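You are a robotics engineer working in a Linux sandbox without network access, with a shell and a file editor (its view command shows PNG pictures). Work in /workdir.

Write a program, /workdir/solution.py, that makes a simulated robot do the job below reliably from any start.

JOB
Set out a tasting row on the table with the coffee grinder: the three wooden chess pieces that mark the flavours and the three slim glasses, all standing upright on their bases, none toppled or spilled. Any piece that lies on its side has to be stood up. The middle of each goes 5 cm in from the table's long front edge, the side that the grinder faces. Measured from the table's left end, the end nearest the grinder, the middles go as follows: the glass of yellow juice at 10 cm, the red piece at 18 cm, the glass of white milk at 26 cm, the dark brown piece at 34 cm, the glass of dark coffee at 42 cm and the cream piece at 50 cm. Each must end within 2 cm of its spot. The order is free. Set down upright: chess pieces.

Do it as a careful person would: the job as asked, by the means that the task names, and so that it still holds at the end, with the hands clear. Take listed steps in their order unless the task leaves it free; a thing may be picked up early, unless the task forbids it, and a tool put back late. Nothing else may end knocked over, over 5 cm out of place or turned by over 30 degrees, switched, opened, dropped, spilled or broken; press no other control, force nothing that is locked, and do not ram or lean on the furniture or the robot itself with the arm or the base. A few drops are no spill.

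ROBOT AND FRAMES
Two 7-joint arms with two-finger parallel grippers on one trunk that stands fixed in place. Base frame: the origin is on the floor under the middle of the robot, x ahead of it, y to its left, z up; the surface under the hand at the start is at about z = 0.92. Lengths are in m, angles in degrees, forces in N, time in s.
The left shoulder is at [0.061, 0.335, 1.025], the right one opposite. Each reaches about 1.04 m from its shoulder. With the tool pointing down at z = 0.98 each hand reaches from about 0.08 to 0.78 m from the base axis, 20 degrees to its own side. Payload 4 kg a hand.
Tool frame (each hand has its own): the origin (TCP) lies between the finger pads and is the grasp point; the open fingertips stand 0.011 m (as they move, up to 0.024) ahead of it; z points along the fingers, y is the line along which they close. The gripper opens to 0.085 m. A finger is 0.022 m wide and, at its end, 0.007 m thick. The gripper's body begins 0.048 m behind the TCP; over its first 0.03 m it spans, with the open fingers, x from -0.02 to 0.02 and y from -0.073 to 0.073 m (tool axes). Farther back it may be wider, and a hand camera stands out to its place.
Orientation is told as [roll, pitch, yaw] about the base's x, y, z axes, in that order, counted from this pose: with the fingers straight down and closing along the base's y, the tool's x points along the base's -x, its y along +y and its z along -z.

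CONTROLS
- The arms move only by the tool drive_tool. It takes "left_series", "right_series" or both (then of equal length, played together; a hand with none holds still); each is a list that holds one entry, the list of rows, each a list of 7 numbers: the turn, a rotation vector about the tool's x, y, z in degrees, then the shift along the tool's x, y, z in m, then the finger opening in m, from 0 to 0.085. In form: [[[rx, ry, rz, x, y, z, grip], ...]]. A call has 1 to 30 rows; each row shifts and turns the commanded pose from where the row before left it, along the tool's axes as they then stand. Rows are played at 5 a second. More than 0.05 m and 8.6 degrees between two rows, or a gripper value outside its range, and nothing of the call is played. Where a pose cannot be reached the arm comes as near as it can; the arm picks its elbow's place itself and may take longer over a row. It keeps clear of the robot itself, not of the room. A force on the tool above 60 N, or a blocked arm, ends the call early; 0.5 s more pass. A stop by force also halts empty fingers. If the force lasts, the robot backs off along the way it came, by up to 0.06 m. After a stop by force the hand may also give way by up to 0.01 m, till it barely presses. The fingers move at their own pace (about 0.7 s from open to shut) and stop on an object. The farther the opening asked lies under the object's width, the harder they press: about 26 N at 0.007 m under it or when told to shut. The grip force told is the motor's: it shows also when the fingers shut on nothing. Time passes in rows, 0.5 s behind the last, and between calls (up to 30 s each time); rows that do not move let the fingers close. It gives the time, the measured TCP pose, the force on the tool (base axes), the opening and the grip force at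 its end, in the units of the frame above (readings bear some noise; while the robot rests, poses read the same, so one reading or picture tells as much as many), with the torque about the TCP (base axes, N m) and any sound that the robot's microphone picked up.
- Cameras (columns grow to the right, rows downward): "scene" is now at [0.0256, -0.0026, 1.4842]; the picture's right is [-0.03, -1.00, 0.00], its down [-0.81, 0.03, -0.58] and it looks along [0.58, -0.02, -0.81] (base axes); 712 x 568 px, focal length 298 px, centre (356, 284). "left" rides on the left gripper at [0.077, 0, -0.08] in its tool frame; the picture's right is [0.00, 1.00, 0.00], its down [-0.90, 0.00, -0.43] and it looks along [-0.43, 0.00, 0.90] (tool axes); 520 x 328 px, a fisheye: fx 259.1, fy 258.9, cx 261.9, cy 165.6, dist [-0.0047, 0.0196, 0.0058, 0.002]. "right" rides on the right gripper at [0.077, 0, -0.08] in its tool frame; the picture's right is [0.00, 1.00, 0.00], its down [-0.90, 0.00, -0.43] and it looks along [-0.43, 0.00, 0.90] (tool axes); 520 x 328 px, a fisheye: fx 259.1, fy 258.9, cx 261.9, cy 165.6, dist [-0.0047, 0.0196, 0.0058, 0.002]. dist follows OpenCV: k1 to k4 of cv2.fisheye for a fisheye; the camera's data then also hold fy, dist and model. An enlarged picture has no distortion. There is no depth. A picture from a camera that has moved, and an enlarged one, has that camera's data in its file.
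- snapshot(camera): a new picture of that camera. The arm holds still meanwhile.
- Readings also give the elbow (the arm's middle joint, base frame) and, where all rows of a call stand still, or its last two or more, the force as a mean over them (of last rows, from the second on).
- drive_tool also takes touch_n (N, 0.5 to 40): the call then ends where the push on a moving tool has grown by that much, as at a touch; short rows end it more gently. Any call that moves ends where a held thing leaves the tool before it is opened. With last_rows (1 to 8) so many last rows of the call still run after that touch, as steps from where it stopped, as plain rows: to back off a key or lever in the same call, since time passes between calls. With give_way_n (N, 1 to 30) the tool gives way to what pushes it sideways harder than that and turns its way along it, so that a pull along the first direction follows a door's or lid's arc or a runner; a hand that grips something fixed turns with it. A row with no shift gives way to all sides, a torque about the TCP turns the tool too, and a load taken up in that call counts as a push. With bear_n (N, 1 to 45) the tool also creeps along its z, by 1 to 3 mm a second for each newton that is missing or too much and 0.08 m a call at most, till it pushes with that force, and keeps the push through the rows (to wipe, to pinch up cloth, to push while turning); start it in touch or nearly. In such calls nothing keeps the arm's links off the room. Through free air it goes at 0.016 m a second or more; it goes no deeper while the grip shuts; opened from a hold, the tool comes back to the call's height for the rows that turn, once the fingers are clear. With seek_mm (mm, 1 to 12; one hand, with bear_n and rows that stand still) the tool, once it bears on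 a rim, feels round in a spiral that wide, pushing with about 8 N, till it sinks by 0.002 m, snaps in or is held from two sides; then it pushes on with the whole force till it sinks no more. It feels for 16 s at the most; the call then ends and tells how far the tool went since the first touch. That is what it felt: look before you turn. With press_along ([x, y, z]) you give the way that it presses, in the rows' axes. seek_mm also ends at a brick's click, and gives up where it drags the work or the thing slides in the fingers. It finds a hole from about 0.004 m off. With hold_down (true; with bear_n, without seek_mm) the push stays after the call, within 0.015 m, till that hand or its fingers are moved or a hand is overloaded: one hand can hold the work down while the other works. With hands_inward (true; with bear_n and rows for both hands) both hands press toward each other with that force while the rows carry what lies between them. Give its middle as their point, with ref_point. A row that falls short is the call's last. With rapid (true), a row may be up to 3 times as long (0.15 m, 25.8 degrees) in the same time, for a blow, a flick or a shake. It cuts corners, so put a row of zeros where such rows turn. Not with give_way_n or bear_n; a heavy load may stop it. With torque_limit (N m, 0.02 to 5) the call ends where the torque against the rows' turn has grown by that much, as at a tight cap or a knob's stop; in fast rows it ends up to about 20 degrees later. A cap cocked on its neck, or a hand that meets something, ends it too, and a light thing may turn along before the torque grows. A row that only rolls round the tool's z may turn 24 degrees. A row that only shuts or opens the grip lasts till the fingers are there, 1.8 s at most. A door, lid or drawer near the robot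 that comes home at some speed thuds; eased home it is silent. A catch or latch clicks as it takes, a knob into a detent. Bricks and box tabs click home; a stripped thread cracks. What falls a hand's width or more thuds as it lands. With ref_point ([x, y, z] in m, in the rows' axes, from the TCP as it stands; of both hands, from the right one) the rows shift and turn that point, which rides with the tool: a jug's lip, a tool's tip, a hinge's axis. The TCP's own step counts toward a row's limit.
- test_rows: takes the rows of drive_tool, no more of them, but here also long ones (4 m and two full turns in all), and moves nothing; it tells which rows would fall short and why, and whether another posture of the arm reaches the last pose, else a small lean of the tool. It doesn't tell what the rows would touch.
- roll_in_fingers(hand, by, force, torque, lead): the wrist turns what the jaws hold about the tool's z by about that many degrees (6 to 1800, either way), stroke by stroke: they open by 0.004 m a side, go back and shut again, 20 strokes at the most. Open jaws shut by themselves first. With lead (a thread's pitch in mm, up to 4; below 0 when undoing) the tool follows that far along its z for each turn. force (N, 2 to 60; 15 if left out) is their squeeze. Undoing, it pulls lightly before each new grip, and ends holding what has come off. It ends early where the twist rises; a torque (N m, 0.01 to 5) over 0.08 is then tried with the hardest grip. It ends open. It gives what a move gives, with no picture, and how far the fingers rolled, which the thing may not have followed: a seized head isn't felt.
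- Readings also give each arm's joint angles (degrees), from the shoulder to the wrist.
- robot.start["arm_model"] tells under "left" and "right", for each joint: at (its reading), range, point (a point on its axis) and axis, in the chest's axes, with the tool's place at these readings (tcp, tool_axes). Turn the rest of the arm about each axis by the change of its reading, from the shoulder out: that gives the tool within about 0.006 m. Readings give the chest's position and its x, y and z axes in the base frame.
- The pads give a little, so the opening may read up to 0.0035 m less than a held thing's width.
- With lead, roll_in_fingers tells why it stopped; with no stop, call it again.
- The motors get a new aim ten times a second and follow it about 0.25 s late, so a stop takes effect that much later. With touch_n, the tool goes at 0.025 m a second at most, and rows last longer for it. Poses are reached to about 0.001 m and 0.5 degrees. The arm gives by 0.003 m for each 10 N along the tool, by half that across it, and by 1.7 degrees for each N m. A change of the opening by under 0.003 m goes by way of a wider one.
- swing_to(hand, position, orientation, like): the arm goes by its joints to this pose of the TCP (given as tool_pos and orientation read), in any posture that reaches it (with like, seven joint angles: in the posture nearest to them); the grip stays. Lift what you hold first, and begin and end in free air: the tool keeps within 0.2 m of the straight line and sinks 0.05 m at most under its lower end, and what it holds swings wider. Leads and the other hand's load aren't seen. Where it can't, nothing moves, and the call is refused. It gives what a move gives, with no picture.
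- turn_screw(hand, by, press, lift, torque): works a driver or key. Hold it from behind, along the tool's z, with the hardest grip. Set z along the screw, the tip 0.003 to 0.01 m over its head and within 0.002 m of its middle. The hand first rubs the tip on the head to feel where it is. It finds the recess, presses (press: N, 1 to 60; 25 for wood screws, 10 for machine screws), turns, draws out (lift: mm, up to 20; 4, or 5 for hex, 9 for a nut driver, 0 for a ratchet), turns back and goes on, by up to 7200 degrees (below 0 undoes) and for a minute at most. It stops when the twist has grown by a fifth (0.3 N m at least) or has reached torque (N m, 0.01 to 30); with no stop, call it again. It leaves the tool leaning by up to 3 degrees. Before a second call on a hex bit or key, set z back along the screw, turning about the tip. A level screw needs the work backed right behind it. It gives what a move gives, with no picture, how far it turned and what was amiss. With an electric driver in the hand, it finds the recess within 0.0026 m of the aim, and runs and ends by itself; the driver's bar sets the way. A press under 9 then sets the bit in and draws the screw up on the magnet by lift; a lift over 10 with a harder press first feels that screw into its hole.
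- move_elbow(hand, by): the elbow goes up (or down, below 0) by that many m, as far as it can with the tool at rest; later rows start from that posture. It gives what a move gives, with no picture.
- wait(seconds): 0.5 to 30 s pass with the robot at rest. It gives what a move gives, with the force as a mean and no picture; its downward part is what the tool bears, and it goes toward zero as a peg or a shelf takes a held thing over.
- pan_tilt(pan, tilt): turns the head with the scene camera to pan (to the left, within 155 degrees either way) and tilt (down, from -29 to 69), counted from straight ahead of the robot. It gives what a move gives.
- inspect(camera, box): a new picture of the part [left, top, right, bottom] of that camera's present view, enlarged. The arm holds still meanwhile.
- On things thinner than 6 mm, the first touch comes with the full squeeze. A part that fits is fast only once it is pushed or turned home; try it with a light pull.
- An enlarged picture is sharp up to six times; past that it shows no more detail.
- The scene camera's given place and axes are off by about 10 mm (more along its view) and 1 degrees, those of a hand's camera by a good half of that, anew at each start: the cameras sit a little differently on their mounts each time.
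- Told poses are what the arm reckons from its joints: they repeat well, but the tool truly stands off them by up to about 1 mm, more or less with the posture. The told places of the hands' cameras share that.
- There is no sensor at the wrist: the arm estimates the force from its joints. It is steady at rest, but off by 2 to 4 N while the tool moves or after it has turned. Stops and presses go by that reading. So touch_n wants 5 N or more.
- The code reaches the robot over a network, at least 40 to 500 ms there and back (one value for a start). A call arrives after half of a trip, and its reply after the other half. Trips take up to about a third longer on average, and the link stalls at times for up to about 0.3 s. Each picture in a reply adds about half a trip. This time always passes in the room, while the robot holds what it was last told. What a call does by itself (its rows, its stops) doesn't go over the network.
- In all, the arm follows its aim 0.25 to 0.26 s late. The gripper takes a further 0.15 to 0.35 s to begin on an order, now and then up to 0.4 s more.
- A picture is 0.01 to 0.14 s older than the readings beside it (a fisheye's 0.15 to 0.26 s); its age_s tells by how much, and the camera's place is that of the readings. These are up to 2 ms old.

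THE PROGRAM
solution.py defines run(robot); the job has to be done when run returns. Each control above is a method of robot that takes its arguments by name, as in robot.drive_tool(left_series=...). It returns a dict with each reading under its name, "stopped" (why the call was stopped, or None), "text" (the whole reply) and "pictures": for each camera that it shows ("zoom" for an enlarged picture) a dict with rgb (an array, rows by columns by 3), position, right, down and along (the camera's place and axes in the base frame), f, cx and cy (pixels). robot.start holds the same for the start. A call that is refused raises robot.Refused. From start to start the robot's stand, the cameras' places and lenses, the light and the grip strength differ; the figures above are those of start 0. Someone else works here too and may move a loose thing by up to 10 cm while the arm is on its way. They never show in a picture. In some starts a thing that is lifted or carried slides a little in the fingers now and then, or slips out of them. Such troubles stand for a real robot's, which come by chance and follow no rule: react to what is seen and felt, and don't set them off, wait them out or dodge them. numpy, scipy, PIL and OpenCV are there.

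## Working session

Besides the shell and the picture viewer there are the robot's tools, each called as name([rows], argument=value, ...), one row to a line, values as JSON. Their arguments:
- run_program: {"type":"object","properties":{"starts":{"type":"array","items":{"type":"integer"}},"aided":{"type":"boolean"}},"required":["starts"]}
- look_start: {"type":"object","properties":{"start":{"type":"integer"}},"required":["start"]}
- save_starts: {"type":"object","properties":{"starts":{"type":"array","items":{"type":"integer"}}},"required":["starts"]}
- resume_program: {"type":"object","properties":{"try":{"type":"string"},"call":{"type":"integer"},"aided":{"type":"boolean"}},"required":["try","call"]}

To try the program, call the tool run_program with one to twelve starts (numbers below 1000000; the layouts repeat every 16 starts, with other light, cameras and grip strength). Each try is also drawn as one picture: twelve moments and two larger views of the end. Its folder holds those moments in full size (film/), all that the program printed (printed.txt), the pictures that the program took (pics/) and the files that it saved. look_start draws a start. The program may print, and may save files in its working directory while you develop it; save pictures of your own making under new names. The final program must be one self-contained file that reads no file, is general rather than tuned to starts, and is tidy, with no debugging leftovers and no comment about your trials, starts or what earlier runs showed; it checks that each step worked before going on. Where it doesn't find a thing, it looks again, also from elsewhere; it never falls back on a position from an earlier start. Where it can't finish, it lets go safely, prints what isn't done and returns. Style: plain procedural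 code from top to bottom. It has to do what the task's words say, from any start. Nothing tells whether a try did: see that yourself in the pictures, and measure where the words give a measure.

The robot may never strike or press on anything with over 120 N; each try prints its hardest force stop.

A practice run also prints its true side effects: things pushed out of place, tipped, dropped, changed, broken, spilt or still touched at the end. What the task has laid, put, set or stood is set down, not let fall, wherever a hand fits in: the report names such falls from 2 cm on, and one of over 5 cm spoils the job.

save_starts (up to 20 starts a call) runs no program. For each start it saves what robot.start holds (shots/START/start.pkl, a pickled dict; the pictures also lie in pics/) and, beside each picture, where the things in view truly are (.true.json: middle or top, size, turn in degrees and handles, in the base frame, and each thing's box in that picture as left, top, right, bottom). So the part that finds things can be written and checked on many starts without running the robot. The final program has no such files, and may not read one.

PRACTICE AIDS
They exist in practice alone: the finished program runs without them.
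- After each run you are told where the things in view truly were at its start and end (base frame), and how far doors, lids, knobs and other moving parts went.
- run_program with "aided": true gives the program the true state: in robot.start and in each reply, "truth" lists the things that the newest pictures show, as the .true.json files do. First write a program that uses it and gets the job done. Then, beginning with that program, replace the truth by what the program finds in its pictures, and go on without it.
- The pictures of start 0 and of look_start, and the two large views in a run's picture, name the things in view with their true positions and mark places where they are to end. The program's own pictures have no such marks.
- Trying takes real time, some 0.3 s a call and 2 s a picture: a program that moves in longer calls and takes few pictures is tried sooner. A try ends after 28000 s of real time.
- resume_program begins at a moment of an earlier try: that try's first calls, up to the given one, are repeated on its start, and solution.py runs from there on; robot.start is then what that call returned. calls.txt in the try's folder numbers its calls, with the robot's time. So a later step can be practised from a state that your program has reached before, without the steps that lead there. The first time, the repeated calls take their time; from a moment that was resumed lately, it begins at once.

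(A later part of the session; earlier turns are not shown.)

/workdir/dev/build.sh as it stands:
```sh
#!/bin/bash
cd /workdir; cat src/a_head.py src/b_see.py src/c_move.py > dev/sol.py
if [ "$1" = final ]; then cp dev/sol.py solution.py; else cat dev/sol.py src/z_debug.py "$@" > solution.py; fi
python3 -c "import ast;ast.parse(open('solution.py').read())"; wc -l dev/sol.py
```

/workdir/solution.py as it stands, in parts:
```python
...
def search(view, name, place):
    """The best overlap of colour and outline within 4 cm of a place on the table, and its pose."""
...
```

```bash
cd /workdir && sed -n 860,1290p solution.py
```

```text
        raise Trouble("it is not where it was last seen")
    return pose, view


def turn_in_fingers(w, hand, name, held):
    """By how many degrees a held piece has turned about the line between the pads."""
    view = look_at(w, hand, middle(name, to_world(held, *tool_frame(w, hand))), 0.05)
    collar = held[0] + COLLAR * held[1]

    def pose_of(numbers):
        axis = Rotation.from_euler("y", numbers[3], degrees=True).apply(held[1])
        return to_world((collar + numbers[:3] - COLLAR * axis, axis), *view.tool)

    hidden = finger_mask(view, w.read[hand + "_grip_width"], 0)
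    axis = to_tool(refine([view], name, pose_of, (0.004, 0.001, 0.004, 12), hidden)[1], *view.tool)[1]
    return standing_pitch(axis) - standing_pitch(held[1])


# ---------------------------------------------------------------- planning

def to_tool(pose, position, axes):
    return (pose[0] - position) @ axes, pose[1] @ axes


def to_world(held, position, axes):
    return position + axes @ held[0], axes @ held[1]


def standing_pitch(axis):
    """The pitch at which a thing stands upright that has this axis in the tool frame."""
    return np.degrees(np.arctan2(axis[0], -axis[2]))


def hand_spheres(opening):
    """The hand, its camera and the wrist as spheres (x, y, z, radius) in the tool frame."""
    half = opening / 2
    side = [(x, half + 0.004, z, 0.006) for x in (-0.006, 0.006) for z in (0.018, 0.008, -0.002)]
    side += [(0, half + 0.011, -0.016, 0.013), (0, half + 0.02, -0.034, 0.017), (0, 0.022, -0.066, 0.02),
             (0, 0.04 + half / 3, -0.06, 0.02), (0, 0.045, -0.088, 0.022), (0.055, 0.025, -0.155, 0.027)]
    centre = [(0.081, 0, -0.09, 0.029), (0, 0, -0.105, 0.038)]
    centre += [(0, 0, -z, 0.046) for z in (0.15, 0.19, 0.23, 0.27, 0.31)]
    return np.vstack([side, np.array(side) * [1, -1, 1, 1], centre])


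def load_spheres(name, held):
    return np.column_stack([held[0] + body(name)[:, :1] * held[1], body(name)[:, 1]])


def surroundings(w, name):
    return cKDTree(np.vstack([w.obstacles, surfaces(w, [other for other in ROW if other != name])]))


def carried(poses, points):
    return poses[:, None, :3] + np.einsum("nij,kj->nki", tool_axes(poses), points)


def gaps(w, around, poses, spheres):
    """For each pose, the least room between the spheres and their surroundings."""
    centres, radii = carried(poses, spheres[:, :3]), spheres[:, 3]
    room = np.column_stack([around.query(centres[:, i], distance_upper_bound=radius + 0.025)[0]
                            for i, radius in enumerate(radii)])
    length, depth = table_coordinates(w, centres)
    to_machine = np.hypot(np.maximum(WORK_LENGTH - length, 0), np.maximum(0.08 - depth, 0))
    to_table = np.hypot(centres[..., 2] - TABLE_Z, np.minimum(depth, 0)) + 0.004
    to_table[:, spheres[:, 2] > -0.05] = np.inf  # fingers and load are meant to come down to it
    return (np.minimum.reduce([room, to_machine, to_table, WORK_DEPTH - depth]) - radii).min(1)


def tightness(gap):
    """A cost that is nothing with 2 cm of room, 4 at a touch and steep beyond."""
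    return 4 * np.maximum(1 - gap / 0.02, 0) ** 3


def strain(hand, poses):
    """A cost for each pose that rises toward the limits of the arm, with its elbow up."""
    pointing = tool_axes(poses)[:, :, 2]
    reach = poses[:, :3] - HAND_LENGTH * pointing - shoulder(hand)
    span = np.linalg.norm(reach, axis=1)
    forward = reach / span[:, None]
    upward = UP - forward * forward[:, 2:]
    upward /= np.linalg.norm(upward, axis=1, keepdims=True)
    dip = np.arccos(np.clip((FOREARM ** 2 + span ** 2 - UPPER_ARM ** 2) / (2 * FOREARM * span), -1, 1))[:, None]
    bend = np.degrees(np.arccos(np.clip(((np.cos(dip) * forward - np.sin(dip) * upward) * pointing).sum(1), -1, 1)))
    twist = np.abs(poses[:, 3] - bearing(hand, poses[:, :3]))
    shares = np.maximum([(0.31 - span) / 0.055, (span - 0.66) / 0.065, (bend - 100) / 17, (twist - 160) / 15], 0)
    return np.where(shares.max(0) < 1, (shares ** 2).sum(0), np.inf)


def grasp_pose(name, pose, heading, pitch):
    """Standing things are taken high up, lying pieces with the pads across their collar and head."""
    foot, axis = pose
    if upright(pose):
        return np.r_[foot + UP * (0.066 if name in GLASSES else 0.046), heading, pitch]
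    heading += (heading_of(axis) - heading + 90) % 180 - 90
    axes = tool_axes([0, 0, 0, heading, pitch])
    lean = axes[:, 2] @ direction(heading_of(axis))
    point = foot + (COLLAR + 0.004 + 0.012 * lean) * axis
    fingertip_z = max(TABLE_Z + 0.0015, point[2] - 0.0105)
    z = fingertip_z - 0.024 * axes[2, 2] + 0.011 * abs(axes[2, 0])
    return np.r_[point + axes[:, 2] * (z - point[2]) / axes[2, 2], heading, pitch]


def approach(hand, name, pose, grasp):
    """The way down: the camera over the thing, a pose between, one just short of the grasp, and the grasp."""
    over = np.r_[(middle(name, pose) - 0.045 * direction(grasp[3]))[:2], HOVER_Z, grasp[3], 15]
    wrist = over[:3] - HAND_LENGTH * tool_axes(over)[:, 2] - shoulder(hand)
    over = shifted(over, -direction(heading_of(wrist)) * np.clip(np.linalg.norm(wrist[:2]) - 0.57, 0, 0.08))
    if not upright(pose):
        near = shifted(grasp, UP * 0.035)
        return [over, (over + near) / 2, near, grasp]
    near = shifted(grasp, -tool_axes(grasp)[:, 2] * (0.08 if name in GLASSES else 0.05))
    return [over, np.r_[near[:2], max(near[2], HOVER_Z - 0.02), near[3:]], near, grasp]


def grasp_options(w, around, name):
    """(cost, hand, opening, grasp) for the ways to take the thing, best first."""
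    pose = w.things[name]
    if upright(pose):
        angles = grid(np.arange(-140, 141, 20), [20, 8, 32])
    else:
        angles = grid(heading_of(pose[1]) + np.arange(-360, 361, 180), [-20, -13, 0, 11, 20])
    options = []
    for hand, (heading, pitch) in product(SIDE, angles):
        grasp = grasp_pose(name, pose, heading, pitch)
        path = between([in_line(hand, pose[0]), *approach(hand, name, pose, grasp)], 0.015, 10)
        cost = strain(hand, path[-8:]).max()
        if np.isinf(cost):
            continue
        cost += (bearing(hand, pose[0]) / 50) ** 2
        cost += sum(np.all(np.abs(grasp - failed) < [0.01, 0.01, 0.01, 15, 5]) for failed in w.failed_grasps)
        if upright(pose):
            cost += abs(heading - bearing(hand, pose[0])) / 200 + abs(pitch - 20) / 40
        else:
            cost += 2.5 * (tool_axes(grasp)[:, 2] @ pose[1] + 0.26)  # fingers pointing to its top hold less well
        for extra, opening in zip((0, 0.4), (0.072, 0.056) if name in GLASSES else (0.042, 0.026)):
            room = gaps(w, around, path, hand_spheres(opening)).min()
            options.append((cost + extra + tightness(room), hand, opening, grasp))
    return sorted(options, key=lambda option: option[0])


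def can_stand(held):
    return 0 < standing_pitch(held[1]) < 85


def release_options(w, around, name, hand, opening, grasp):
    """(cost, pose) for the ways to put the thing down: on its spot, or else somewhere in the open."""
    held = to_tool(w.things[name], grasp[:3], tool_axes(grasp))
    open_places = on_table(w, *grid(np.arange(0.1, 0.56, 0.04), [0.10, 0.14, 0.18]).T)
    index, headings = grid(np.arange(len(open_places) + 1), grasp[3] + np.arange(-300, 301, 15)).T
    places = np.vstack([spot(w, name), open_places])[index.astype(int)]
    if can_stand(held):
        pitch, anchor = standing_pitch(held[1]), held[0]
        costs = np.where(index == 0, 0, 12 if upright(w.things[name]) else 2) + np.abs(headings - w.heading) / 200
    else:
        pitch = grasp[4] + np.sign(held[1][0]) * (LYING_RISE - rise_of(w.things[name][1]))
        places, anchor = places + UP * LYING_HEIGHT, middle(name, held)
        unchanged = np.hypot(np.linalg.norm(places - grasp[:3], axis=1) / 0.06, (headings - grasp[3]) / 40) < 1
        costs = np.where((index == 0) | unchanged, np.inf, 3.5 + 3 * w.put_down[name])
    poses = np.column_stack([places, headings, np.full(len(places), pitch)])
    poses[:, :3] -= tool_axes(poses) @ anchor
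    costs = costs + strain(hand, poses) + np.abs(headings - grasp[3]) / 600
    costs += 2 * np.linalg.norm(places - spot(w, name), axis=1)
    poses, costs = poses[np.isfinite(costs)], costs[np.isfinite(costs)]
    if not len(poses):
        return []
    costs += tightness(gaps(w, around, poses, np.vstack([hand_spheres(opening), load_spheres(name, held)])))
    if not can_stand(held):
        laid = [to_world(held, pose[:3], tool_axes(pose)) for pose in poses]
        regrasps = np.array([grasp_pose(name, pose, heading_of(pose[1]), -20) for pose in laid])
        costs += np.min([strain(either, shifted(regrasps, UP * 0.05)) for either in SIDE], axis=0)
        costs += tightness(gaps(w, around, regrasps, hand_spheres(0.06)))
    return [(costs[i], poses[i]) for i in np.argsort(costs)[:5]]


def carry_route(w, around, name, held, start, end):
    """The way from start to end that keeps the load lowest, and a cost for what it has to rise over."""
    spheres = np.vstack([hand_spheres(2 * body(name)[6, 1]), load_spheres(name, held)])
    surface = rings(body(name), *held).reshape(-1, 3)
    options = []
    for share, aside in sorted(product((0.5, 0.2, 0.8), np.arange(-3, 4) * 0.035), key=lambda pair: abs(pair[1])):
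        via = shifted(start + share * (end - start), aside * direction(heading_of(end - start) + 90))
        if aside and min(table_coordinates(w, via[:3])) < 0.07:
            continue
        route = between([start, via, end], 0.011 if name in GLASSES else 0.016, 5)
        route[:, 2] += TABLE_Z + CARRY_HEIGHT - carried(route, surface)[..., 2].min(1)
        first, last = gaps(w, around, route[[0, -1]], spheres) - 0.002
        ramp = 0.001 * np.arange(len(route))
        wanted = np.minimum(0.009, np.minimum(first + ramp, last + ramp[::-1]))
        lift = np.zeros(len(route))
        blocked = np.ones(len(route), bool)
        while blocked.any() and lift.max() < 0.125:
            raised = route + np.outer(lift, [0, 0, 1, 0, 0])
            blocked[blocked] = gaps(w, around, raised[blocked], spheres) < wanted[blocked]
            lift[blocked] += 0.004
        lift = ndimage.maximum_filter1d(lift, 3)
        route[:, 2] += lift
        cost = (lift.max() / (0.015 if name in GLASSES else 0.03)) ** 2 + 50 * blocked.sum()
        options.append((cost + len(route) / 40, cost, route))
        if not lift.any():
            break
    return min(options, key=lambda option: option[0])[1:]


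def in_reach(w, hand, keys):
    path = between([hand_pose(w, hand), *keys], 0.04, 8)
    path = path[np.linspace(0, len(path) - 1, 31).round().astype(int)[1:]]
    try:
        return "every row is in reach" in w.robot.test_rows(**series(w, hand, path))["text"]
    except w.robot.Refused:
        return False


def plans_for(w, name):
    """Ways to take the thing and put it down."""
    around = surroundings(w, name)
    options = grasp_options(w, around, name)
    plans = []
    for side in SIDE:
        for cost, hand, opening, grasp in [option for option in options if option[1] == side][:8]:
            for extra, release in release_options(w, around, name, hand, opening, grasp):
                plans.append(SimpleNamespace(cost=cost + extra, hand=hand, opening=opening,
                                             grasp=grasp, release=release, route=None))
    return plans


def choose_plan(w, name, plans, limit):
    """Brings out a hand for the cheapest plan that its arm can follow, if that costs less than the limit."""
    around = surroundings(w, name)
    while any(plan.cost < limit for plan in plans):
        plan = min((plan for plan in plans if plan.cost < limit),
                   key=lambda plan: plan.cost + (plan.hand != w.busy))
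        if plan.route is None:
            held = to_tool(w.things[name], plan.grasp[:3], tool_axes(plan.grasp))
            extra, plan.route = carry_route(w, around, name, held, plan.grasp, plan.release)
            plan.cost += extra
            continue
        bring_out(w, plan.hand, w.things[name][0])
        way_down = approach(plan.hand, name, w.things[name], plan.grasp)
        if in_reach(w, plan.hand, [*way_down, *plan.route[::3], plan.release]):
            return plan
        plan.cost = np.inf
    return None


# ---------------------------------------------------------------- handling

def has_moved(name, before, after, distance):
    return (np.linalg.norm((middle(name, before) - middle(name, after))[:2]) > distance
            or before[1] @ after[1] < np.cos(np.radians(20)))


def holding(w, hand, name):
    low, high = (0.028, 0.043) if name in GLASSES else (0.005, 0.024)
    return low < w.read[hand + "_grip_width"] < high


def get_over(w, name, plan):
    """Brings a hand's camera over the thing, following it if it is moved. Gives the plan and the view."""
    for _ in range(4):
        expected = w.things[name]
        if not glide(w, plan.hand, approach(plan.hand, name, expected, plan.grasp)[:1]):
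            raise Trouble("the hand was stopped on its way")
        changed = glance_round(w, plan.hand, name)
        w.things[name], view = look_closely(w, plan.hand, name)
        if not changed and not has_moved(name, expected, w.things[name], 0.015):
            return plan, view
        plan = choose_plan(w, name, plans_for(w, name), max(plan.cost + 2, COST_LIMITS[0]))
        if not plan:
            raise Trouble("it is hard to take from where it is now")
    raise Trouble("it does not stay in its place")


def take(w, name, plan, top_view):
    """Looks once more from close by and shuts the fingers on the thing. Gives its pose in the tool frame."""
    hand, pose = plan.hand, w.things[name]
    w.grip[hand] = plan.opening
    keys = approach(hand, name, pose, grasp_pose(name, pose, *plan.grasp[3:]))[1:3]
    if not glide(w, hand, keys, step=0.02) or not arrived(w, hand, keys[-1]):
        raise Trouble("the hand did not get near it")
    view = look_at(w, hand, pose[0] + pose[1] * (0.085 if name in GLASSES else 0.025), 0.055)
    if name in GLASSES:
        score, closer = find_rim(view, pose[0])
    else:
        closer = refine_resting([top_view, view], name, pose)[1]
        score = refine_resting([view], name, closer)[0]
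    if score < 0.4 or has_moved(name, pose, closer, 0.007):
        raise Trouble("from close by it is not where it was")
    w.things[name] = closer
    grasp = grasp_pose(name, closer, *plan.grasp[3:])
    for _ in range(2):
        if glide(w, hand, [grasp], step=0.005, touch_n=7):
            break
        glide(w, hand, [shifted(hand_pose(w, hand), UP * 0.001)])
    if not arrived(w, hand, grasp):
        raise Trouble("the fingers met something on their way down")
    set_grip(w, hand, 0.0)
    if not holding(w, hand, name):
        set_grip(w, hand, plan.opening)
        raise Trouble("the fingers missed it")
    return to_tool(closer, *tool_frame(w, hand))


def carry(w, name, plan, held):
    """Carries the thing to just over its place. Gives the pose at which it should touch down."""
    hand, release = plan.hand, plan.release.copy()
    raising = release[4] > plan.grasp[4] + 45
    if raising:
        release[4] = min(standing_pitch(held[1]), 86)
    surface = rings(body(name), *held).reshape(-1, 3)
    route = carry_route(w, surroundings(w, name), name, held, hand_pose(w, hand), release)[1]
    glide(w, hand, route[:1], step=0.008)
    if holding(w, hand, name):
        glide(w, hand, route[1:], step=0.02)
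    w.read.update(w.robot.wait(seconds=0.5))
    if not holding(w, hand, name):
        raise Trouble("it slipped out of the fingers")
    if not arrived(w, hand, route[-1]):
        raise Trouble("the hand did not get to the place")
    if raising:
        turned = turn_in_fingers(w, hand, name, held)
        if abs(turned) > 8:
            pitch = np.clip(release[4] + turned, 45, 86)
            if abs(release[4] + turned - pitch) > 12:
                glide(w, hand, route[::-1], step=0.02)
                raise Trouble("it has turned in the fingers")
            release[4] = pitch
            glide(w, hand, [np.r_[route[-1][:3] + UP * 0.008, release[3:]]])
    release[2] += TABLE_Z - carried(release[None], surface)[..., 2].min()
    return release


def let_go(w, hand, opening):
    """Opens the fingers and backs them off along themselves."""
    set_grip(w, hand, opening)
    pose = hand_pose(w, hand)
    pointing = tool_axes(pose)[:, 2]
    glide(w, hand, [shifted(pose, UP * 0.02 - pointing * (0.025 - 0.04 * pointing[2]))], step=0.015)


def move_thing(w, name, plan):
    """One go at a thing: it ends on its spot, or at a place from which it can be brought there."""
    plan, top_view = get_over(w, name, plan)
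    held = take(w, name, plan, top_view)
    try:
        release = carry(w, name, plan, held)
    except (Trouble, w.robot.Refused):
        w.things[name] = to_world(held, *tool_frame(w, plan.hand))
        if holding(w, plan.hand, name):
            lower_to_touch(w, plan.hand, TABLE_Z + 0.03)
            let_go(w, plan.hand, plan.opening)
        raise
    touched = lower_to_touch(w, plan.hand, release[2]) or lower_to_touch(w, plan.hand, release[2])
    w.things[name] = to_world(held, *tool_frame(w, plan.hand))
    let_go(w, plan.hand, plan.opening)
    w.put_down[name] += 1
    if not touched:
        raise Trouble("it was not felt to touch the table")


def not_done(w):
    return [name for name in ROW if name in w.missing or not upright(w.things[name])
            or np.linalg.norm((w.things[name][0] - spot(w, name))[:2]) > TOLERANCE]


def next_job(w):
    """The first thing of the row that can be moved easily, or else with more trouble, and the plan for it."""
    names = [name for name in not_done(w) if name not in w.missing and w.goes[name] < MOST_GOES]
    plans = {}
    for limit, name in product(COST_LIMITS, names):
        if name not in plans:
            plans[name] = plans_for(w, name)
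        plan = choose_plan(w, name, plans[name], limit)
        if plan:
            return name, plan
    return None, None


def label(name):
    return f"the glass of {name}" if name in GLASSES else f"the {name} piece"


def set_out_row(w):
    idle_looks = 0
    while not_done(w) and idle_looks < 2:
        name, plan = next_job(w)
        if name:
            w.goes[name] += 1
            try:
                move_thing(w, name, plan)
            except (Trouble, w.robot.Refused) as trouble:
                print(f"Trouble with {label(name)}: {trouble}")
                w.failed_grasps.append(plan.grasp)
        else:
            idle_looks += 1
        withdraw(w)
        changes = np.abs(backdrop(w, take_stock(w)) - w.backdrop) > 0.4
        if changes.sum() > 60:
            map_obstacles(w, [survey(w, hand) for hand in SIDE])


def new_world(robot):
    """All that is known about the robot and the table, handed from step to step."""
    w = SimpleNamespace(
        robot=robot, read=dict(robot.start), grip=dict.fromkeys(SIDE, WIDE_OPEN), busy=None, cameras={},
        corner=None, heading=0.0, obstacles=None, backdrop=None, things={}, missing=list(ROW),
        goes=dict.fromkeys(ROW, 0), put_down=dict.fromkeys(ROW, 0), failed_grasps=[])
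    for camera in ("scene", *SIDE):
        view = pinhole_view(robot.start["pictures"][camera])
        position, axes = tool_frame(w, camera) if camera in SIDE else (np.zeros(3), np.eye(3))
        w.cameras[camera] = SimpleNamespace(at=(view.at - position) @ axes, axes=axes.T @ view.axes,
                                            offset=np.zeros(3), turn=np.eye(3), white=None)
    return w


def run(robot):
    w = new_world(robot)
    try:
        measure_scene(w)
        set_out_row(w)
    except (Trouble, robot.Refused) as trouble:
        print(f"Stopping: {trouble}")
        with suppress(robot.Refused):
            withdraw(w)
    left = not_done(w)
    print("Not done: " + ", ".join(map(label, left)) if left else "The tasting row is set out.")
```

```bash
cd /workdir && python3 - <<'E'
import ast,re
s=open('solution.py').read()
t=ast.parse(s)
names=[]
for n in t.body:
    if isinstance(n,(ast.FunctionDef,ast.ClassDef)): names.append(n.name)
    elif isinstance(n,ast.Assign):
        for x in ast.walk(n.targets[0]):
            if isinstance(x,ast.Name): names.append(x.id)
    elif isinstance(n,(ast.Import,ast.ImportFrom)):
        names+= [a.asname or a.name for a in n.names]
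used=[x.id for x in ast.walk(t) if isinstance(x,ast.Name) and isinstance(x.ctx,ast.Load)]
print("unused globals",[n for n in names if n not in used])
for f in t.body:
    if isinstance(f,ast.FunctionDef):
        st={x.id for x in ast.walk(f) if isinstance(x,ast.Name) and isinstance(x.ctx,ast.Store)}|{a.arg for a in f.args.args}
        ld={x.id for x in ast.walk(f) if isinstance(x,ast.Name) and isinstance(x.ctx,ast.Load)}
        u=st-ld-{'_'}
        if u: print(f.name,u)
print("max line",max(map(len,s.splitlines())))
print([l for l in s.splitlines() if re.search(r'truth|open\(|imwrite|pickle|save|debug',l)])
print(s.count('print('))
E
md5sum solution.py; cp solution.py dev/final_v1.py
```

```text
unused globals ['run']
max line 117
[]
3
ce8435b26ec505b94baabc797c9e2778  solution.py
```

run_program(starts=[100,101,102,103,104])

```text
start 100: the program ran to its end; ended at 581 s after 260 calls; force stops 0; side effects: none; picture: runs/018_start100/film.png
truly, at the start (base frame, m): chess queen middle [0.627, 0.242, 0.928], turned -110.0 degrees; machine table top [0.53, 0.0, 0.92], turned -90.0 degrees; chess bishop middle [0.558, -0.416, 0.931], turned 2.0 degrees; chess bishop middle [0.556, -0.116, 0.928], turned -180.0 degrees; aroma glass middle [0.58, 0.35, 0.969], turned -90.0 degrees; aroma glass middle [0.64, 0.09, 0.969], turned -90.0 degrees; aroma glass middle [0.65, 0.0, 0.969], turned -90.0 degrees; black-handled portafilter middle [0.5, -0.21, 0.941], turned -90.0 degrees; tamping mat middle [0.51, -0.27, 0.923], turned -90.0 degrees; wood-handled portafilter middle [0.5, -0.325, 0.941], turned -90.0 degrees; grinder power switch middle [0.775, 0.03, 1.208], turned to 50.0 degrees (shut 0.0, open 50.0)
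truly, at the end (base frame, m): chess queen middle [0.442, 0.253, 0.947], turned 154.0 degrees; machine table top [0.53, 0.0, 0.92], turned -90.0 degrees; chess bishop middle [0.439, 0.092, 0.945], turned 88.0 degrees; chess bishop middle [0.444, -0.068, 0.945], turned 101.0 degrees; aroma glass middle [0.442, 0.334, 0.969], turned -90.0 degrees; aroma glass middle [0.442, 0.173, 0.969], turned -15.0 degrees; aroma glass middle [0.442, 0.013, 0.969], turned -56.0 degrees; wood-handled portafilter middle [0.5, -0.325, 0.941], turned -90.0 degrees; tamping mat middle [0.51, -0.27, 0.923], turned -90.0 degrees; black-handled portafilter middle [0.5, -0.21, 0.941], turned -90.0 degrees
truly, parts that move: grinder power switch turns from 0 (shut) to 50 (open) degrees: 50 at the start, 50 to 50 on the way, 50 at the end; grind key slides from 0 (shut) to 2 (open) mm: -0 at the start, -0 to -0 on the way, -0 at the end
The tasting row is set out.

start 101: the program ran to its end; ended at 645 s after 330 calls; force stops 0; side effects: none; picture: runs/018_start101/film.png
truly, at the start (base frame, m): chess queen middle [0.677, 0.242, 0.928], turned -110.0 degrees; machine table top [0.58, 0.0, 0.92], turned -90.0 degrees; chess bishop middle [0.608, -0.416, 0.931], turned 2.0 degrees; chess bishop middle [0.606, -0.116, 0.928], turned -180.0 degrees; aroma glass middle [0.63, 0.35, 0.969], turned -90.0 degrees; aroma glass middle [0.69, 0.09, 0.969], turned -90.0 degrees; aroma glass middle [0.7, 0.0, 0.969], turned -90.0 degrees; black-handled portafilter middle [0.55, -0.21, 0.941], turned -90.0 degrees; tamping mat middle [0.56, -0.27, 0.923], turned -90.0 degrees; wood-handled portafilter middle [0.55, -0.325, 0.941], turned -90.0 degrees
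truly, at the end (base frame, m): chess queen middle [0.49, 0.254, 0.947], turned -122.0 degrees; machine table top [0.58, 0.0, 0.92], turned -90.0 degrees; chess bishop middle [0.491, 0.095, 0.945], turned 73.0 degrees; chess bishop middle [0.492, -0.066, 0.945], turned 97.0 degrees; aroma glass middle [0.493, 0.333, 0.969], turned -90.0 degrees; aroma glass middle [0.489, 0.173, 0.969], turned -75.0 degrees; aroma glass middle [0.491, 0.013, 0.969], turned -60.0 degrees; espresso machine power switch middle [0.547, -0.56, 1.281], turned to 50.0 degrees (shut 0.0, open 50.0); wood-handled portafilter middle [0.55, -0.325, 0.941], turned -90.0 degrees; first brew key middle [0.568, -0.72, 1.27], slid to -0.0 (shut 0.0, open 0.002)
truly, parts that move: espresso machine power switch turns from 0 (shut) to 50 (open) degrees: 50 at the start, 50 to 50 on the way, 50 at the end; first brew key slides from 0 (shut) to 2 (open) mm: -0 at the start, -0 to -0 on the way, -0 at the end; grinder power switch turns from 0 (shut) to 50 (open) degrees: 50 at the start, 50 to 50 on the way, 50 at the end; grind key slides from 0 (shut) to 2 (open) mm: -0 at the start, -0 to -0 on the way, -0 at the end
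Trouble with the red piece: the hand did not get to the place
The tasting row is set out.

start 102: the program ran to its end; ended at 470 s after 259 calls; force stops 0; side effects: none; picture: runs/018_start102/film.png
truly, at the start (base frame, m): chess queen middle [0.627, 0.292, 0.928], turned -110.0 degrees; machine table top [0.53, 0.05, 0.92], turned -90.0 degrees; chess bishop middle [0.558, -0.366, 0.931], turned 2.0 degrees; chess bishop middle [0.556, -0.066, 0.928], turned -180.0 degrees; aroma glass middle [0.58, 0.4, 0.969], turned -90.0 degrees; aroma glass middle [0.64, 0.14, 0.969], turned -90.0 degrees; aroma glass middle [0.65, 0.05, 0.969], turned -90.0 degrees; black-handled portafilter middle [0.5, -0.16, 0.941], turned -90.0 degrees; tamping mat middle [0.51, -0.22, 0.923], turned -90.0 degrees; wood-handled portafilter middle [0.5, -0.275, 0.941], turned -90.0 degrees; grind key middle [0.797, 0.08, 1.155], slid to -0.0 (shut 0.0, open 0.002); knock box middle [0.75, 0.28, 0.967], turned -90.0 degrees; grinder catch tray middle [0.792, 0.08, 0.927], turned -90.0 degrees; coffee tamper middle [0.69, -0.37, 0.962], turned -90.0 degrees
truly, at the end (base frame, m): chess queen middle [0.443, 0.305, 0.947], turned 167.0 degrees; machine table top [0.53, 0.05, 0.92], turned -90.0 degrees; chess bishop middle [0.442, 0.145, 0.945], turned 93.0 degrees; chess bishop middle [0.44, -0.014, 0.945], turned 111.0 degrees; aroma glass middle [0.443, 0.386, 0.969], turned -90.0 degrees; aroma glass middle [0.442, 0.226, 0.969], turned -15.0 degrees; aroma glass middle [0.442, 0.065, 0.969], turned -60.0 degrees; espresso machine power switch middle [0.497, -0.51, 1.281], turned to 50.0 degrees (shut 0.0, open 50.0); wood-handled portafilter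 middle [0.5, -0.275, 0.941], turned -90.0 degrees; tamping mat middle [0.51, -0.22, 0.923], turned -90.0 degrees
truly, parts that move: grind key slides from 0 (shut) to 2 (open) mm: -0 at the start, -0 to -0 on the way, -0 at the end; espresso machine power switch turns from 0 (shut) to 50 (open) degrees: 50 at the start, 50 to 50 on the way, 50 at the end; grinder power switch turns from 0 (shut) to 50 (open) degrees: 50 at the start, 50 to 50 on the way, 50 at the end
The tasting row is set out.

start 103: the program ran to its end; ended at 522 s after 260 calls; force stops 0; side effects: none; picture: runs/018_start103/film.png
truly, at the start (base frame, m): chess queen middle [0.627, 0.242, 0.928], turned -110.0 degrees; machine table top [0.53, 0.0, 0.92], turned -90.0 degrees; chess bishop middle [0.558, -0.416, 0.931], turned 2.0 degrees; chess bishop middle [0.556, -0.116, 0.928], turned -180.0 degrees; aroma glass middle [0.58, 0.35, 0.969], turned -90.0 degrees; aroma glass middle [0.64, 0.09, 0.969], turned -90.0 degrees; aroma glass middle [0.65, 0.0, 0.969], turned -90.0 degrees; black-handled portafilter middle [0.5, -0.21, 0.941], turned -90.0 degrees; tamping mat middle [0.51, -0.27, 0.923], turned -90.0 degrees; wood-handled portafilter middle [0.5, -0.325, 0.941], turned -90.0 degrees; grinder power switch middle [0.775, 0.03, 1.208], turned to 50.0 degrees (shut 0.0, open 50.0)
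truly, at the end (base frame, m): chess queen middle [0.439, 0.255, 0.947], turned 153.0 degrees; machine table top [0.53, 0.0, 0.92], turned -90.0 degrees; chess bishop middle [0.439, 0.095, 0.945], turned 78.0 degrees; chess bishop middle [0.439, -0.064, 0.945], turned 97.0 degrees; aroma glass middle [0.442, 0.336, 0.969], turned -91.0 degrees; aroma glass middle [0.439, 0.176, 0.969], turned -16.0 degrees; aroma glass middle [0.44, 0.016, 0.969], turned -60.0 degrees; wood-handled portafilter middle [0.5, -0.325, 0.941], turned -90.0 degrees; tamping mat middle [0.51, -0.27, 0.923], turned -90.0 degrees; black-handled portafilter middle [0.5, -0.21, 0.941], turned -90.0 degrees
truly, parts that move: grinder power switch turns from 0 (shut) to 50 (open) degrees: 50 at the start, 50 to 50 on the way, 50 at the end; grind key slides from 0 (shut) to 2 (open) mm: -0 at the start, -0 to -0 on the way, -0 at the end
The tasting row is set out.

start 104: the program ran to its end; ended at 611 s after 303 calls; force stops 0; side effects: none; picture: runs/018_start104/film.png
truly, at the start (base frame, m): chess queen middle [0.677, 0.242, 0.928], turned -110.0 degrees; machine table top [0.58, 0.0, 0.92], turned -90.0 degrees; chess bishop middle [0.608, -0.416, 0.931], turned 2.0 degrees; chess bishop middle [0.606, -0.116, 0.928], turned -180.0 degrees; aroma glass middle [0.63, 0.35, 0.969], turned -90.0 degrees; aroma glass middle [0.69, 0.09, 0.969], turned -90.0 degrees; aroma glass middle [0.7, 0.0, 0.969], turned -90.0 degrees; black-handled portafilter middle [0.55, -0.21, 0.941], turned -90.0 degrees; tamping mat middle [0.56, -0.27, 0.923], turned -90.0 degrees; wood-handled portafilter middle [0.55, -0.325, 0.941], turned -90.0 degrees
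truly, at the end (base frame, m): chess queen middle [0.492, 0.255, 0.947], turned 155.0 degrees; machine table top [0.58, 0.0, 0.92], turned -90.0 degrees; chess bishop middle [0.491, 0.095, 0.945], turned 59.0 degrees; chess bishop middle [0.492, -0.064, 0.945], turned 97.0 degrees; aroma glass middle [0.492, 0.335, 0.969], turned -90.0 degrees; aroma glass middle [0.491, 0.175, 0.969], turned -75.0 degrees; aroma glass middle [0.491, 0.016, 0.969], turned -45.0 degrees; espresso machine power switch middle [0.547, -0.56, 1.281], turned to 50.0 degrees (shut 0.0, open 50.0); wood-handled portafilter middle [0.55, -0.325, 0.941], turned -90.0 degrees
truly, parts that move: espresso machine power switch turns from 0 (shut) to 50 (open) degrees: 50 at the start, 50 to 50 on the way, 50 at the end; grinder power switch turns from 0 (shut) to 50 (open) degrees: 50 at the start, 50 to 50 on the way, 50 at the end; grind key slides from 0 (shut) to 2 (open) mm: -0 at the start, -0 to -0 on the way, -0 at the end
The tasting row is set out.
```

View /workdir/runs/018_start101/film.png

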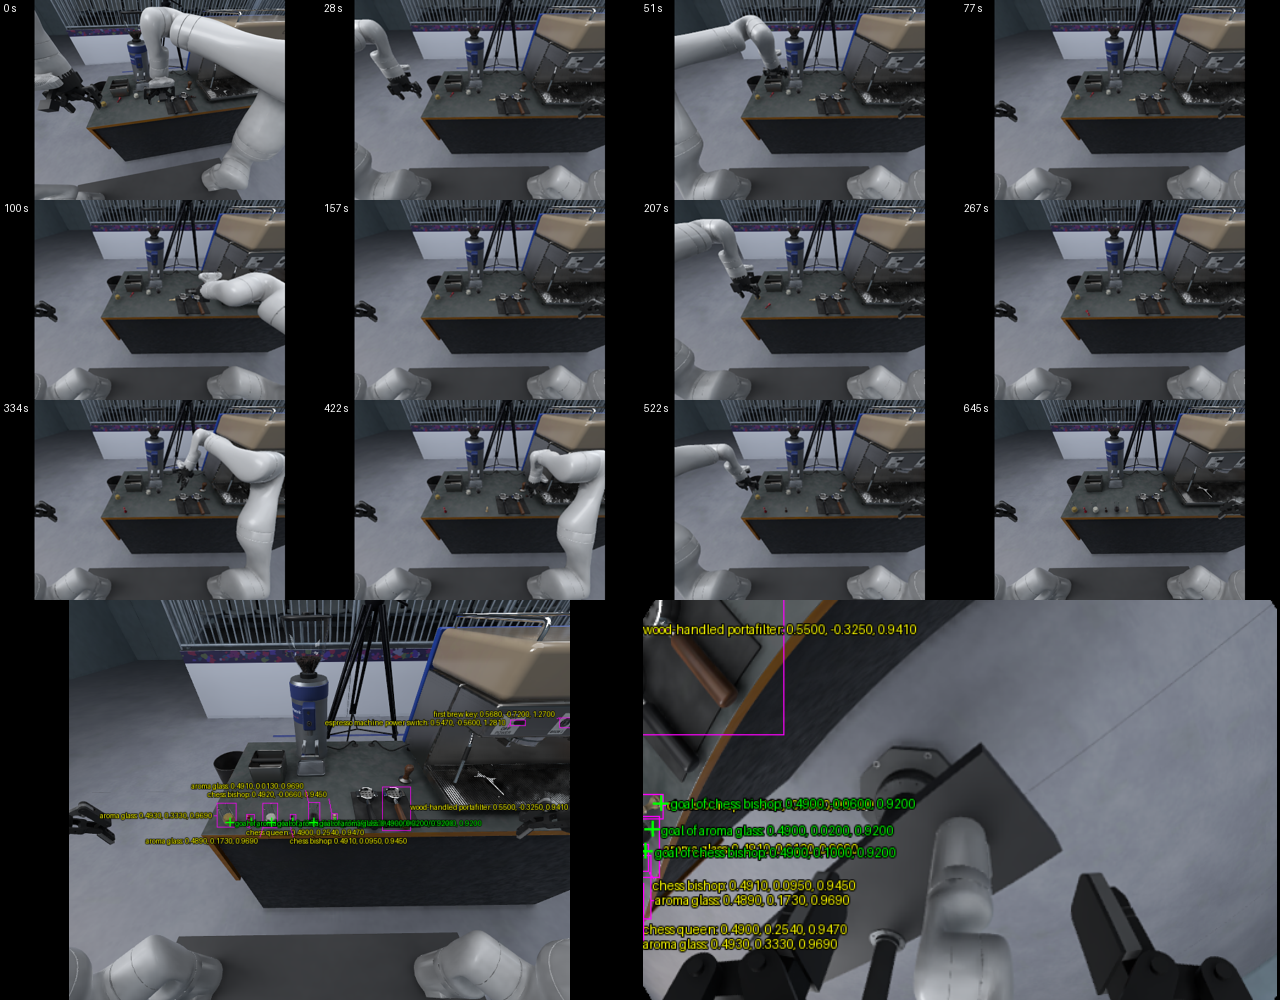

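```bash
cd /workdir && ls runs/018_start101; sed -n 70,175p runs/018_start101/calls.txt | cut -c1-220
```

```text
calls.txt
film
film.png
pics
printed.txt
solution.py
70 157.3 s inspect
71 157.8 s inspect
72 164.1 s swing_to
73 164.4 s test_rows
74 164.7 s test_rows
75 165.0 s test_rows
76 165.3 s test_rows
77 165.6 s test_rows
78 165.9 s test_rows
79 166.2 s test_rows
80 166.5 s test_rows
81 166.8 s test_rows
82 167.1 s test_rows
83 167.4 s test_rows
84 167.7 s test_rows
85 168.0 s test_rows
86 168.3 s test_rows
87 168.6 s test_rows
88 168.9 s test_rows
89 169.2 s test_rows
90 169.5 s test_rows
91 169.8 s test_rows
92 170.1 s test_rows
93 170.4 s test_rows
94 173.3 s drive_tool
95 174.6 s wait
96 174.9 s snapshot
97 175.3 s inspect
98 175.8 s inspect
99 178.3 s wait
100 178.6 s inspect
101 182.3 s drive_tool
102 183.5 s wait
103 183.8 s inspect
104 186.7 s drive_tool
105 188.4 s drive_tool
106 190.6 s drive_tool
107 193.6 s drive_tool
108 194.9 s wait
109 196.6 s drive_tool
110 199.2 s drive_tool
111 200.9 s drive_tool
112 203.1 s drive_tool
113 204.4 s drive_tool
114 207.0 s drive_tool
115 210.0 s swing_to
116 210.3 s inspect
117 210.7 s inspect
118 216.3 s swing_to
119 216.6 s test_rows
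120 222.4 s drive_tool
121 223.6 s wait
122 223.9 s snapshot
123 224.3 s inspect
124 224.8 s inspect
125 227.2 s wait
126 227.5 s inspect
127 230.7 s drive_tool
128 232.0 s wait
129 232.2 s inspect
130 235.3 s drive_tool
131 236.9 s drive_tool
132 238.4 s drive_tool
133 242.3 s drive_tool
134 246.1 s drive_tool
135 247.4 s wait
136 249.0 s drive_tool
137 250.5 s drive_tool
138 252.2 s drive_tool
139 253.8 s drive_tool
140 257.6 s drive_tool
141 266.6 s swing_to
142 266.9 s inspect
143 267.3 s inspect
144 273.2 s swing_to
145 273.5 s test_rows
146 278.6 s drive_tool
147 279.8 s wait
148 280.1 s snapshot
149 280.6 s inspect
150 281.0 s inspect
151 283.5 s wait
152 283.8 s inspect
153 287.4 s drive_tool
154 288.7 s wait
155 289.0 s inspect
156 292.0 s drive_tool
157 293.6 s drive_tool
158 295.1 s drive_tool
159 298.9 s drive_tool
160 302.5 s drive_tool
161 303.8 s wait
162 305.1 s wait
163 305.4 s inspect
164 308.4 s drive_tool
165 309.8 s drive_tool
166 311.6 s drive_tool
167 313.2 s drive_tool
168 316.9 s drive_tool
169 322.1 s swing_to
170 322.4 s inspect
171 322.9 s inspect
172 329.1 s swing_to
173 329.4 s test_rows
174 332.6 s drive_tool
175 333.9 s wait
```

```bash
cd /workdir && cat src/z_debug.py; cat dev/lg.sh; dev/build.sh; grep -c test_rows runs/018_start10*/calls.txt runs/017*/calls.txt runs/016*/calls.txt
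```

```text
# ================= development only
import pickle as _pk, time as _time, resource as _res
np.set_printoptions(precision=4, suppress=True, linewidth=220)
_D = SimpleNamespace(f=None, T={}, views=[], n=0, w=None, aided=False)
def _log(*a): print(*a, file=_D.f, flush=True)
def _truth(r):
    th=r.get('truth',[]); T=_D.T
    b=[t for t in th if t['name']=='chess bishop']; g=[t for t in th if t['name']=='aroma glass']
    new={t['name']:t for t in th if 'tilt' in t and t not in b and t not in g}
    if 'chess queen' in new: new['red']=new.pop('chess queen')
    for l,ns in((b,['dark','cream']),(g,['juice','milk','coffee'])):
        if len(l)==len(ns): new.update(zip(ns,l))
        elif all(n in T for n in ns):
            for t in l: new[min(ns,key=lambda n:np.linalg.norm(np.array(T[n]['centre'])-t['centre']))]=t
    for n,t in new.items():
        k=lambda t:(t['centre'],t.get('yaw'),t.get('tilt'))
        if n in T and k(T[n])!=k(t): _log('      *',n,*k(t))
        T[n]=t
class _Proxy:
    def __init__(s,r): s._r=r; s.start=r.start; s.Refused=r.Refused; _truth(r.start)
    def __getattr__(s,m):
        def call(**kw):
            _D.n+=1
            try: r=getattr(s._r,m)(**kw)
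            except s.Refused as e: _log('  #',_D.n,m,'REFUSED',e); raise
            h=kw.get('hand') or ('left' if 'left_series' in kw else 'right' if 'right_series' in kw else None)
            if m=='test_rows': _log('  #',_D.n,'test',h,r['text'][:150].replace('\n',' '))
            elif h:
                ex=[l[:130] for l in r['text'].split('\n') if not l.startswith(('stopped','t:','left_','right_','chest','head','left joints','right joints'))]
                _log('  #',_D.n,f"{r['t']:.0f}s",m[:5],h[0],r[h+'_tool_pos'],r[h+'_orientation'],'g',r[h+'_grip_width'],'q',np.round(r[h+'_joint angles']).astype(int),('STOP '+r['stopped'][:75]) if r['stopped'] else '',*ex)
            elif m!='wait': _log('  #',_D.n,m,kw)
            _truth(r); return r
        return call
def _err(n,p):
    s=f"{middle(n,p)} hd {heading_of(p[1]):.0f} rise {rise_of(p[1]):.0f}"
    if n in _D.T: s+=f" err {np.round((middle(n,p)-_D.T[n]['centre'])[:2 if n in GLASSES else 3]*1000,1)} tilt {90-rise_of(p[1])-_D.T[n]['tilt']:.0f}"
    return s
def _wrap(name,after):
    fn=globals()[name]
    def g(*a,**k):
        t=_time.process_time()
        try: r=fn(*a,**k)
        except Trouble as e: _log('TROUBLE',name,e); raise
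        after(r,_time.process_time()-t,*a); return r
    globals()[name]=g
def _pl(p): return {k:v for k,v in vars(p).items() if k!='route'}
def _keep(v,t,w,cam,reply):
    with open(f'v{len(_D.views)}.npy','wb') as f: np.save(f,v.rgb.astype(np.uint8))
    if w.obstacles is not None:
        for i,(n,c,u,T) in enumerate(_D.views): _D.views[i]=(n,c,SimpleNamespace(**{**vars(u),'rgb':None,'masks':{}}),T)
    _D.views.append((_D.n,cam,v,dict(_D.T)))
_wrap('view_from',_keep)
_wrap('obstacle_columns',lambda r,t,w,p,th: setattr(w,'points',p))
_wrap('new_world',lambda r,t,*a: setattr(_D,'w',r))
_wrap('find_table',lambda r,t,*a: _log('TABLE',r))
_wrap('refine_resting',lambda r,t,v,n,p: _log('   fit',n,len(v),f'{r[0]:.2f}',_err(n,r[1])))
_wrap('find_rim',lambda r,t,*a: _log('   rim',f'{r[0]:.2f}',r[1][0]))
_wrap('turn_in_fingers',lambda r,t,*a: _log('   turned',r))
_wrap('measure_scene',lambda r,t,w: _log('SCENE',f'{t:.0f}s',[(c,np.round(m.offset*1000,1),np.round(Rotation.from_matrix(m.turn).as_rotvec(degrees=True),2)) for c,m in w.cameras.items()],len(w.obstacles)))
_wrap('take_stock',lambda r,t,w: _log('STOCK',f'{t:.0f}s','rss',_res.getrusage(_res.RUSAGE_SELF).ru_maxrss//1024,'missing',w.missing,'todo',not_done(w)))
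_wrap('plans_for',lambda r,t,w,n: _log('PLANS',n,f'{t:.0f}s',len(r),r and _pl(min(r,key=lambda p:p.cost))))
_wrap('choose_plan',lambda r,t,w,n,p,l: _log('CHOSEN',n,f'{t:.0f}s',r and _pl(r)))
_wrap('carry_route',lambda r,t,*a: _log('   route',round(r[0],2),len(r[1]),'top',round(r[1][:,2].max(),3),'mid',r[1][len(r[1])//2]))
_wrap('move_thing',lambda r,t,w,n,p: _log('MOVED',n))
_run=run
def run(robot):
    _D.f=open('log.txt','w')
    try: _run(_Proxy(robot))
    finally:
        import os
        for i,(_,_,v,_) in enumerate(_D.views): v.rgb=np.load(f'v{i}.npy'); v.masks={}; os.remove(f'v{i}.npy')
        w={k:v for k,v in vars(_D.w).items() if k not in('robot','read')}
        _pk.dump(dict(views=_D.views,w=w,start=robot.start),open('dump.pkl','wb'))
_wrap('backdrop',lambda r,t,w,v: _log('BACKDROP',None if w.backdrop is None else (np.abs(r-w.backdrop)>0.4).sum()))
#!/bin/bash
# usage: lg.sh run pattern
grep -n -E "$2" /workdir/runs/$1/log.txt | sed -E "s/np.float64\(([0-9]+\.[0-9]{1,2})[0-9]*\)/\1/g; s/array//g; s/'//g" | tr -s ' ' | cut -c1-${3:-210}
1284 dev/sol.py
runs/018_start100/calls.txt:7
runs/018_start101/calls.txt:29
runs/018_start102/calls.txt:7
runs/018_start103/calls.txt:7
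runs/018_start104/calls.txt:28
runs/017_start40/calls.txt:29
runs/017_start5/calls.txt:29
runs/017_start61/calls.txt:28
runs/017_start64/calls.txt:7
runs/017_start67/calls.txt:8
runs/017_start7/calls.txt:7
runs/016_start60/calls.txt:65
runs/016_start61/calls.txt:63
runs/016_start64/calls.txt:23
runs/016_start65/calls.txt:21
runs/016_start67/calls.txt:20
```

run_program(starts=[101], aided=true)

```text
start 101: the program ran to its end; ended at 596 s after 307 calls; force stops 0; side effects: none; picture: runs/019_start101/film.png
truly, at the start (base frame, m): chess queen middle [0.677, 0.242, 0.928], turned -110.0 degrees; machine table top [0.58, 0.0, 0.92], turned -90.0 degrees; chess bishop middle [0.608, -0.416, 0.931], turned 2.0 degrees; chess bishop middle [0.606, -0.116, 0.928], turned -180.0 degrees; aroma glass middle [0.63, 0.35, 0.969], turned -90.0 degrees; aroma glass middle [0.69, 0.09, 0.969], turned -90.0 degrees; aroma glass middle [0.7, 0.0, 0.969], turned -90.0 degrees; black-handled portafilter middle [0.55, -0.21, 0.941], turned -90.0 degrees; tamping mat middle [0.56, -0.27, 0.923], turned -90.0 degrees; wood-handled portafilter middle [0.55, -0.325, 0.941], turned -90.0 degrees
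truly, at the end (base frame, m): chess queen middle [0.49, 0.254, 0.947], turned 152.0 degrees; machine table top [0.58, 0.0, 0.92], turned -90.0 degrees; chess bishop middle [0.489, 0.094, 0.945], turned 78.0 degrees; chess bishop middle [0.491, -0.064, 0.945], turned 105.0 degrees; aroma glass middle [0.49, 0.335, 0.969], turned -90.0 degrees; aroma glass middle [0.492, 0.174, 0.969], turned -76.0 degrees; aroma glass middle [0.492, 0.014, 0.969], turned -44.0 degrees; espresso machine power switch middle [0.547, -0.56, 1.281], turned to 50.0 degrees (shut 0.0, open 50.0); wood-handled portafilter middle [0.55, -0.325, 0.941], turned -90.0 degrees; first brew key middle [0.568, -0.72, 1.27], slid to -0.0 (shut 0.0, open 0.002)
truly, parts that move: espresso machine power switch turns from 0 (shut) to 50 (open) degrees: 50 at the start, 50 to 50 on the way, 50 at the end; first brew key slides from 0 (shut) to 2 (open) mm: -0 at the start, -0 to -0 on the way, -0 at the end; grinder power switch turns from 0 (shut) to 50 (open) degrees: 50 at the start, 50 to 50 on the way, 50 at the end; grind key slides from 0 (shut) to 2 (open) mm: -0 at the start, -0 to -0 on the way, -0 at the end
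The tasting row is set out.
```

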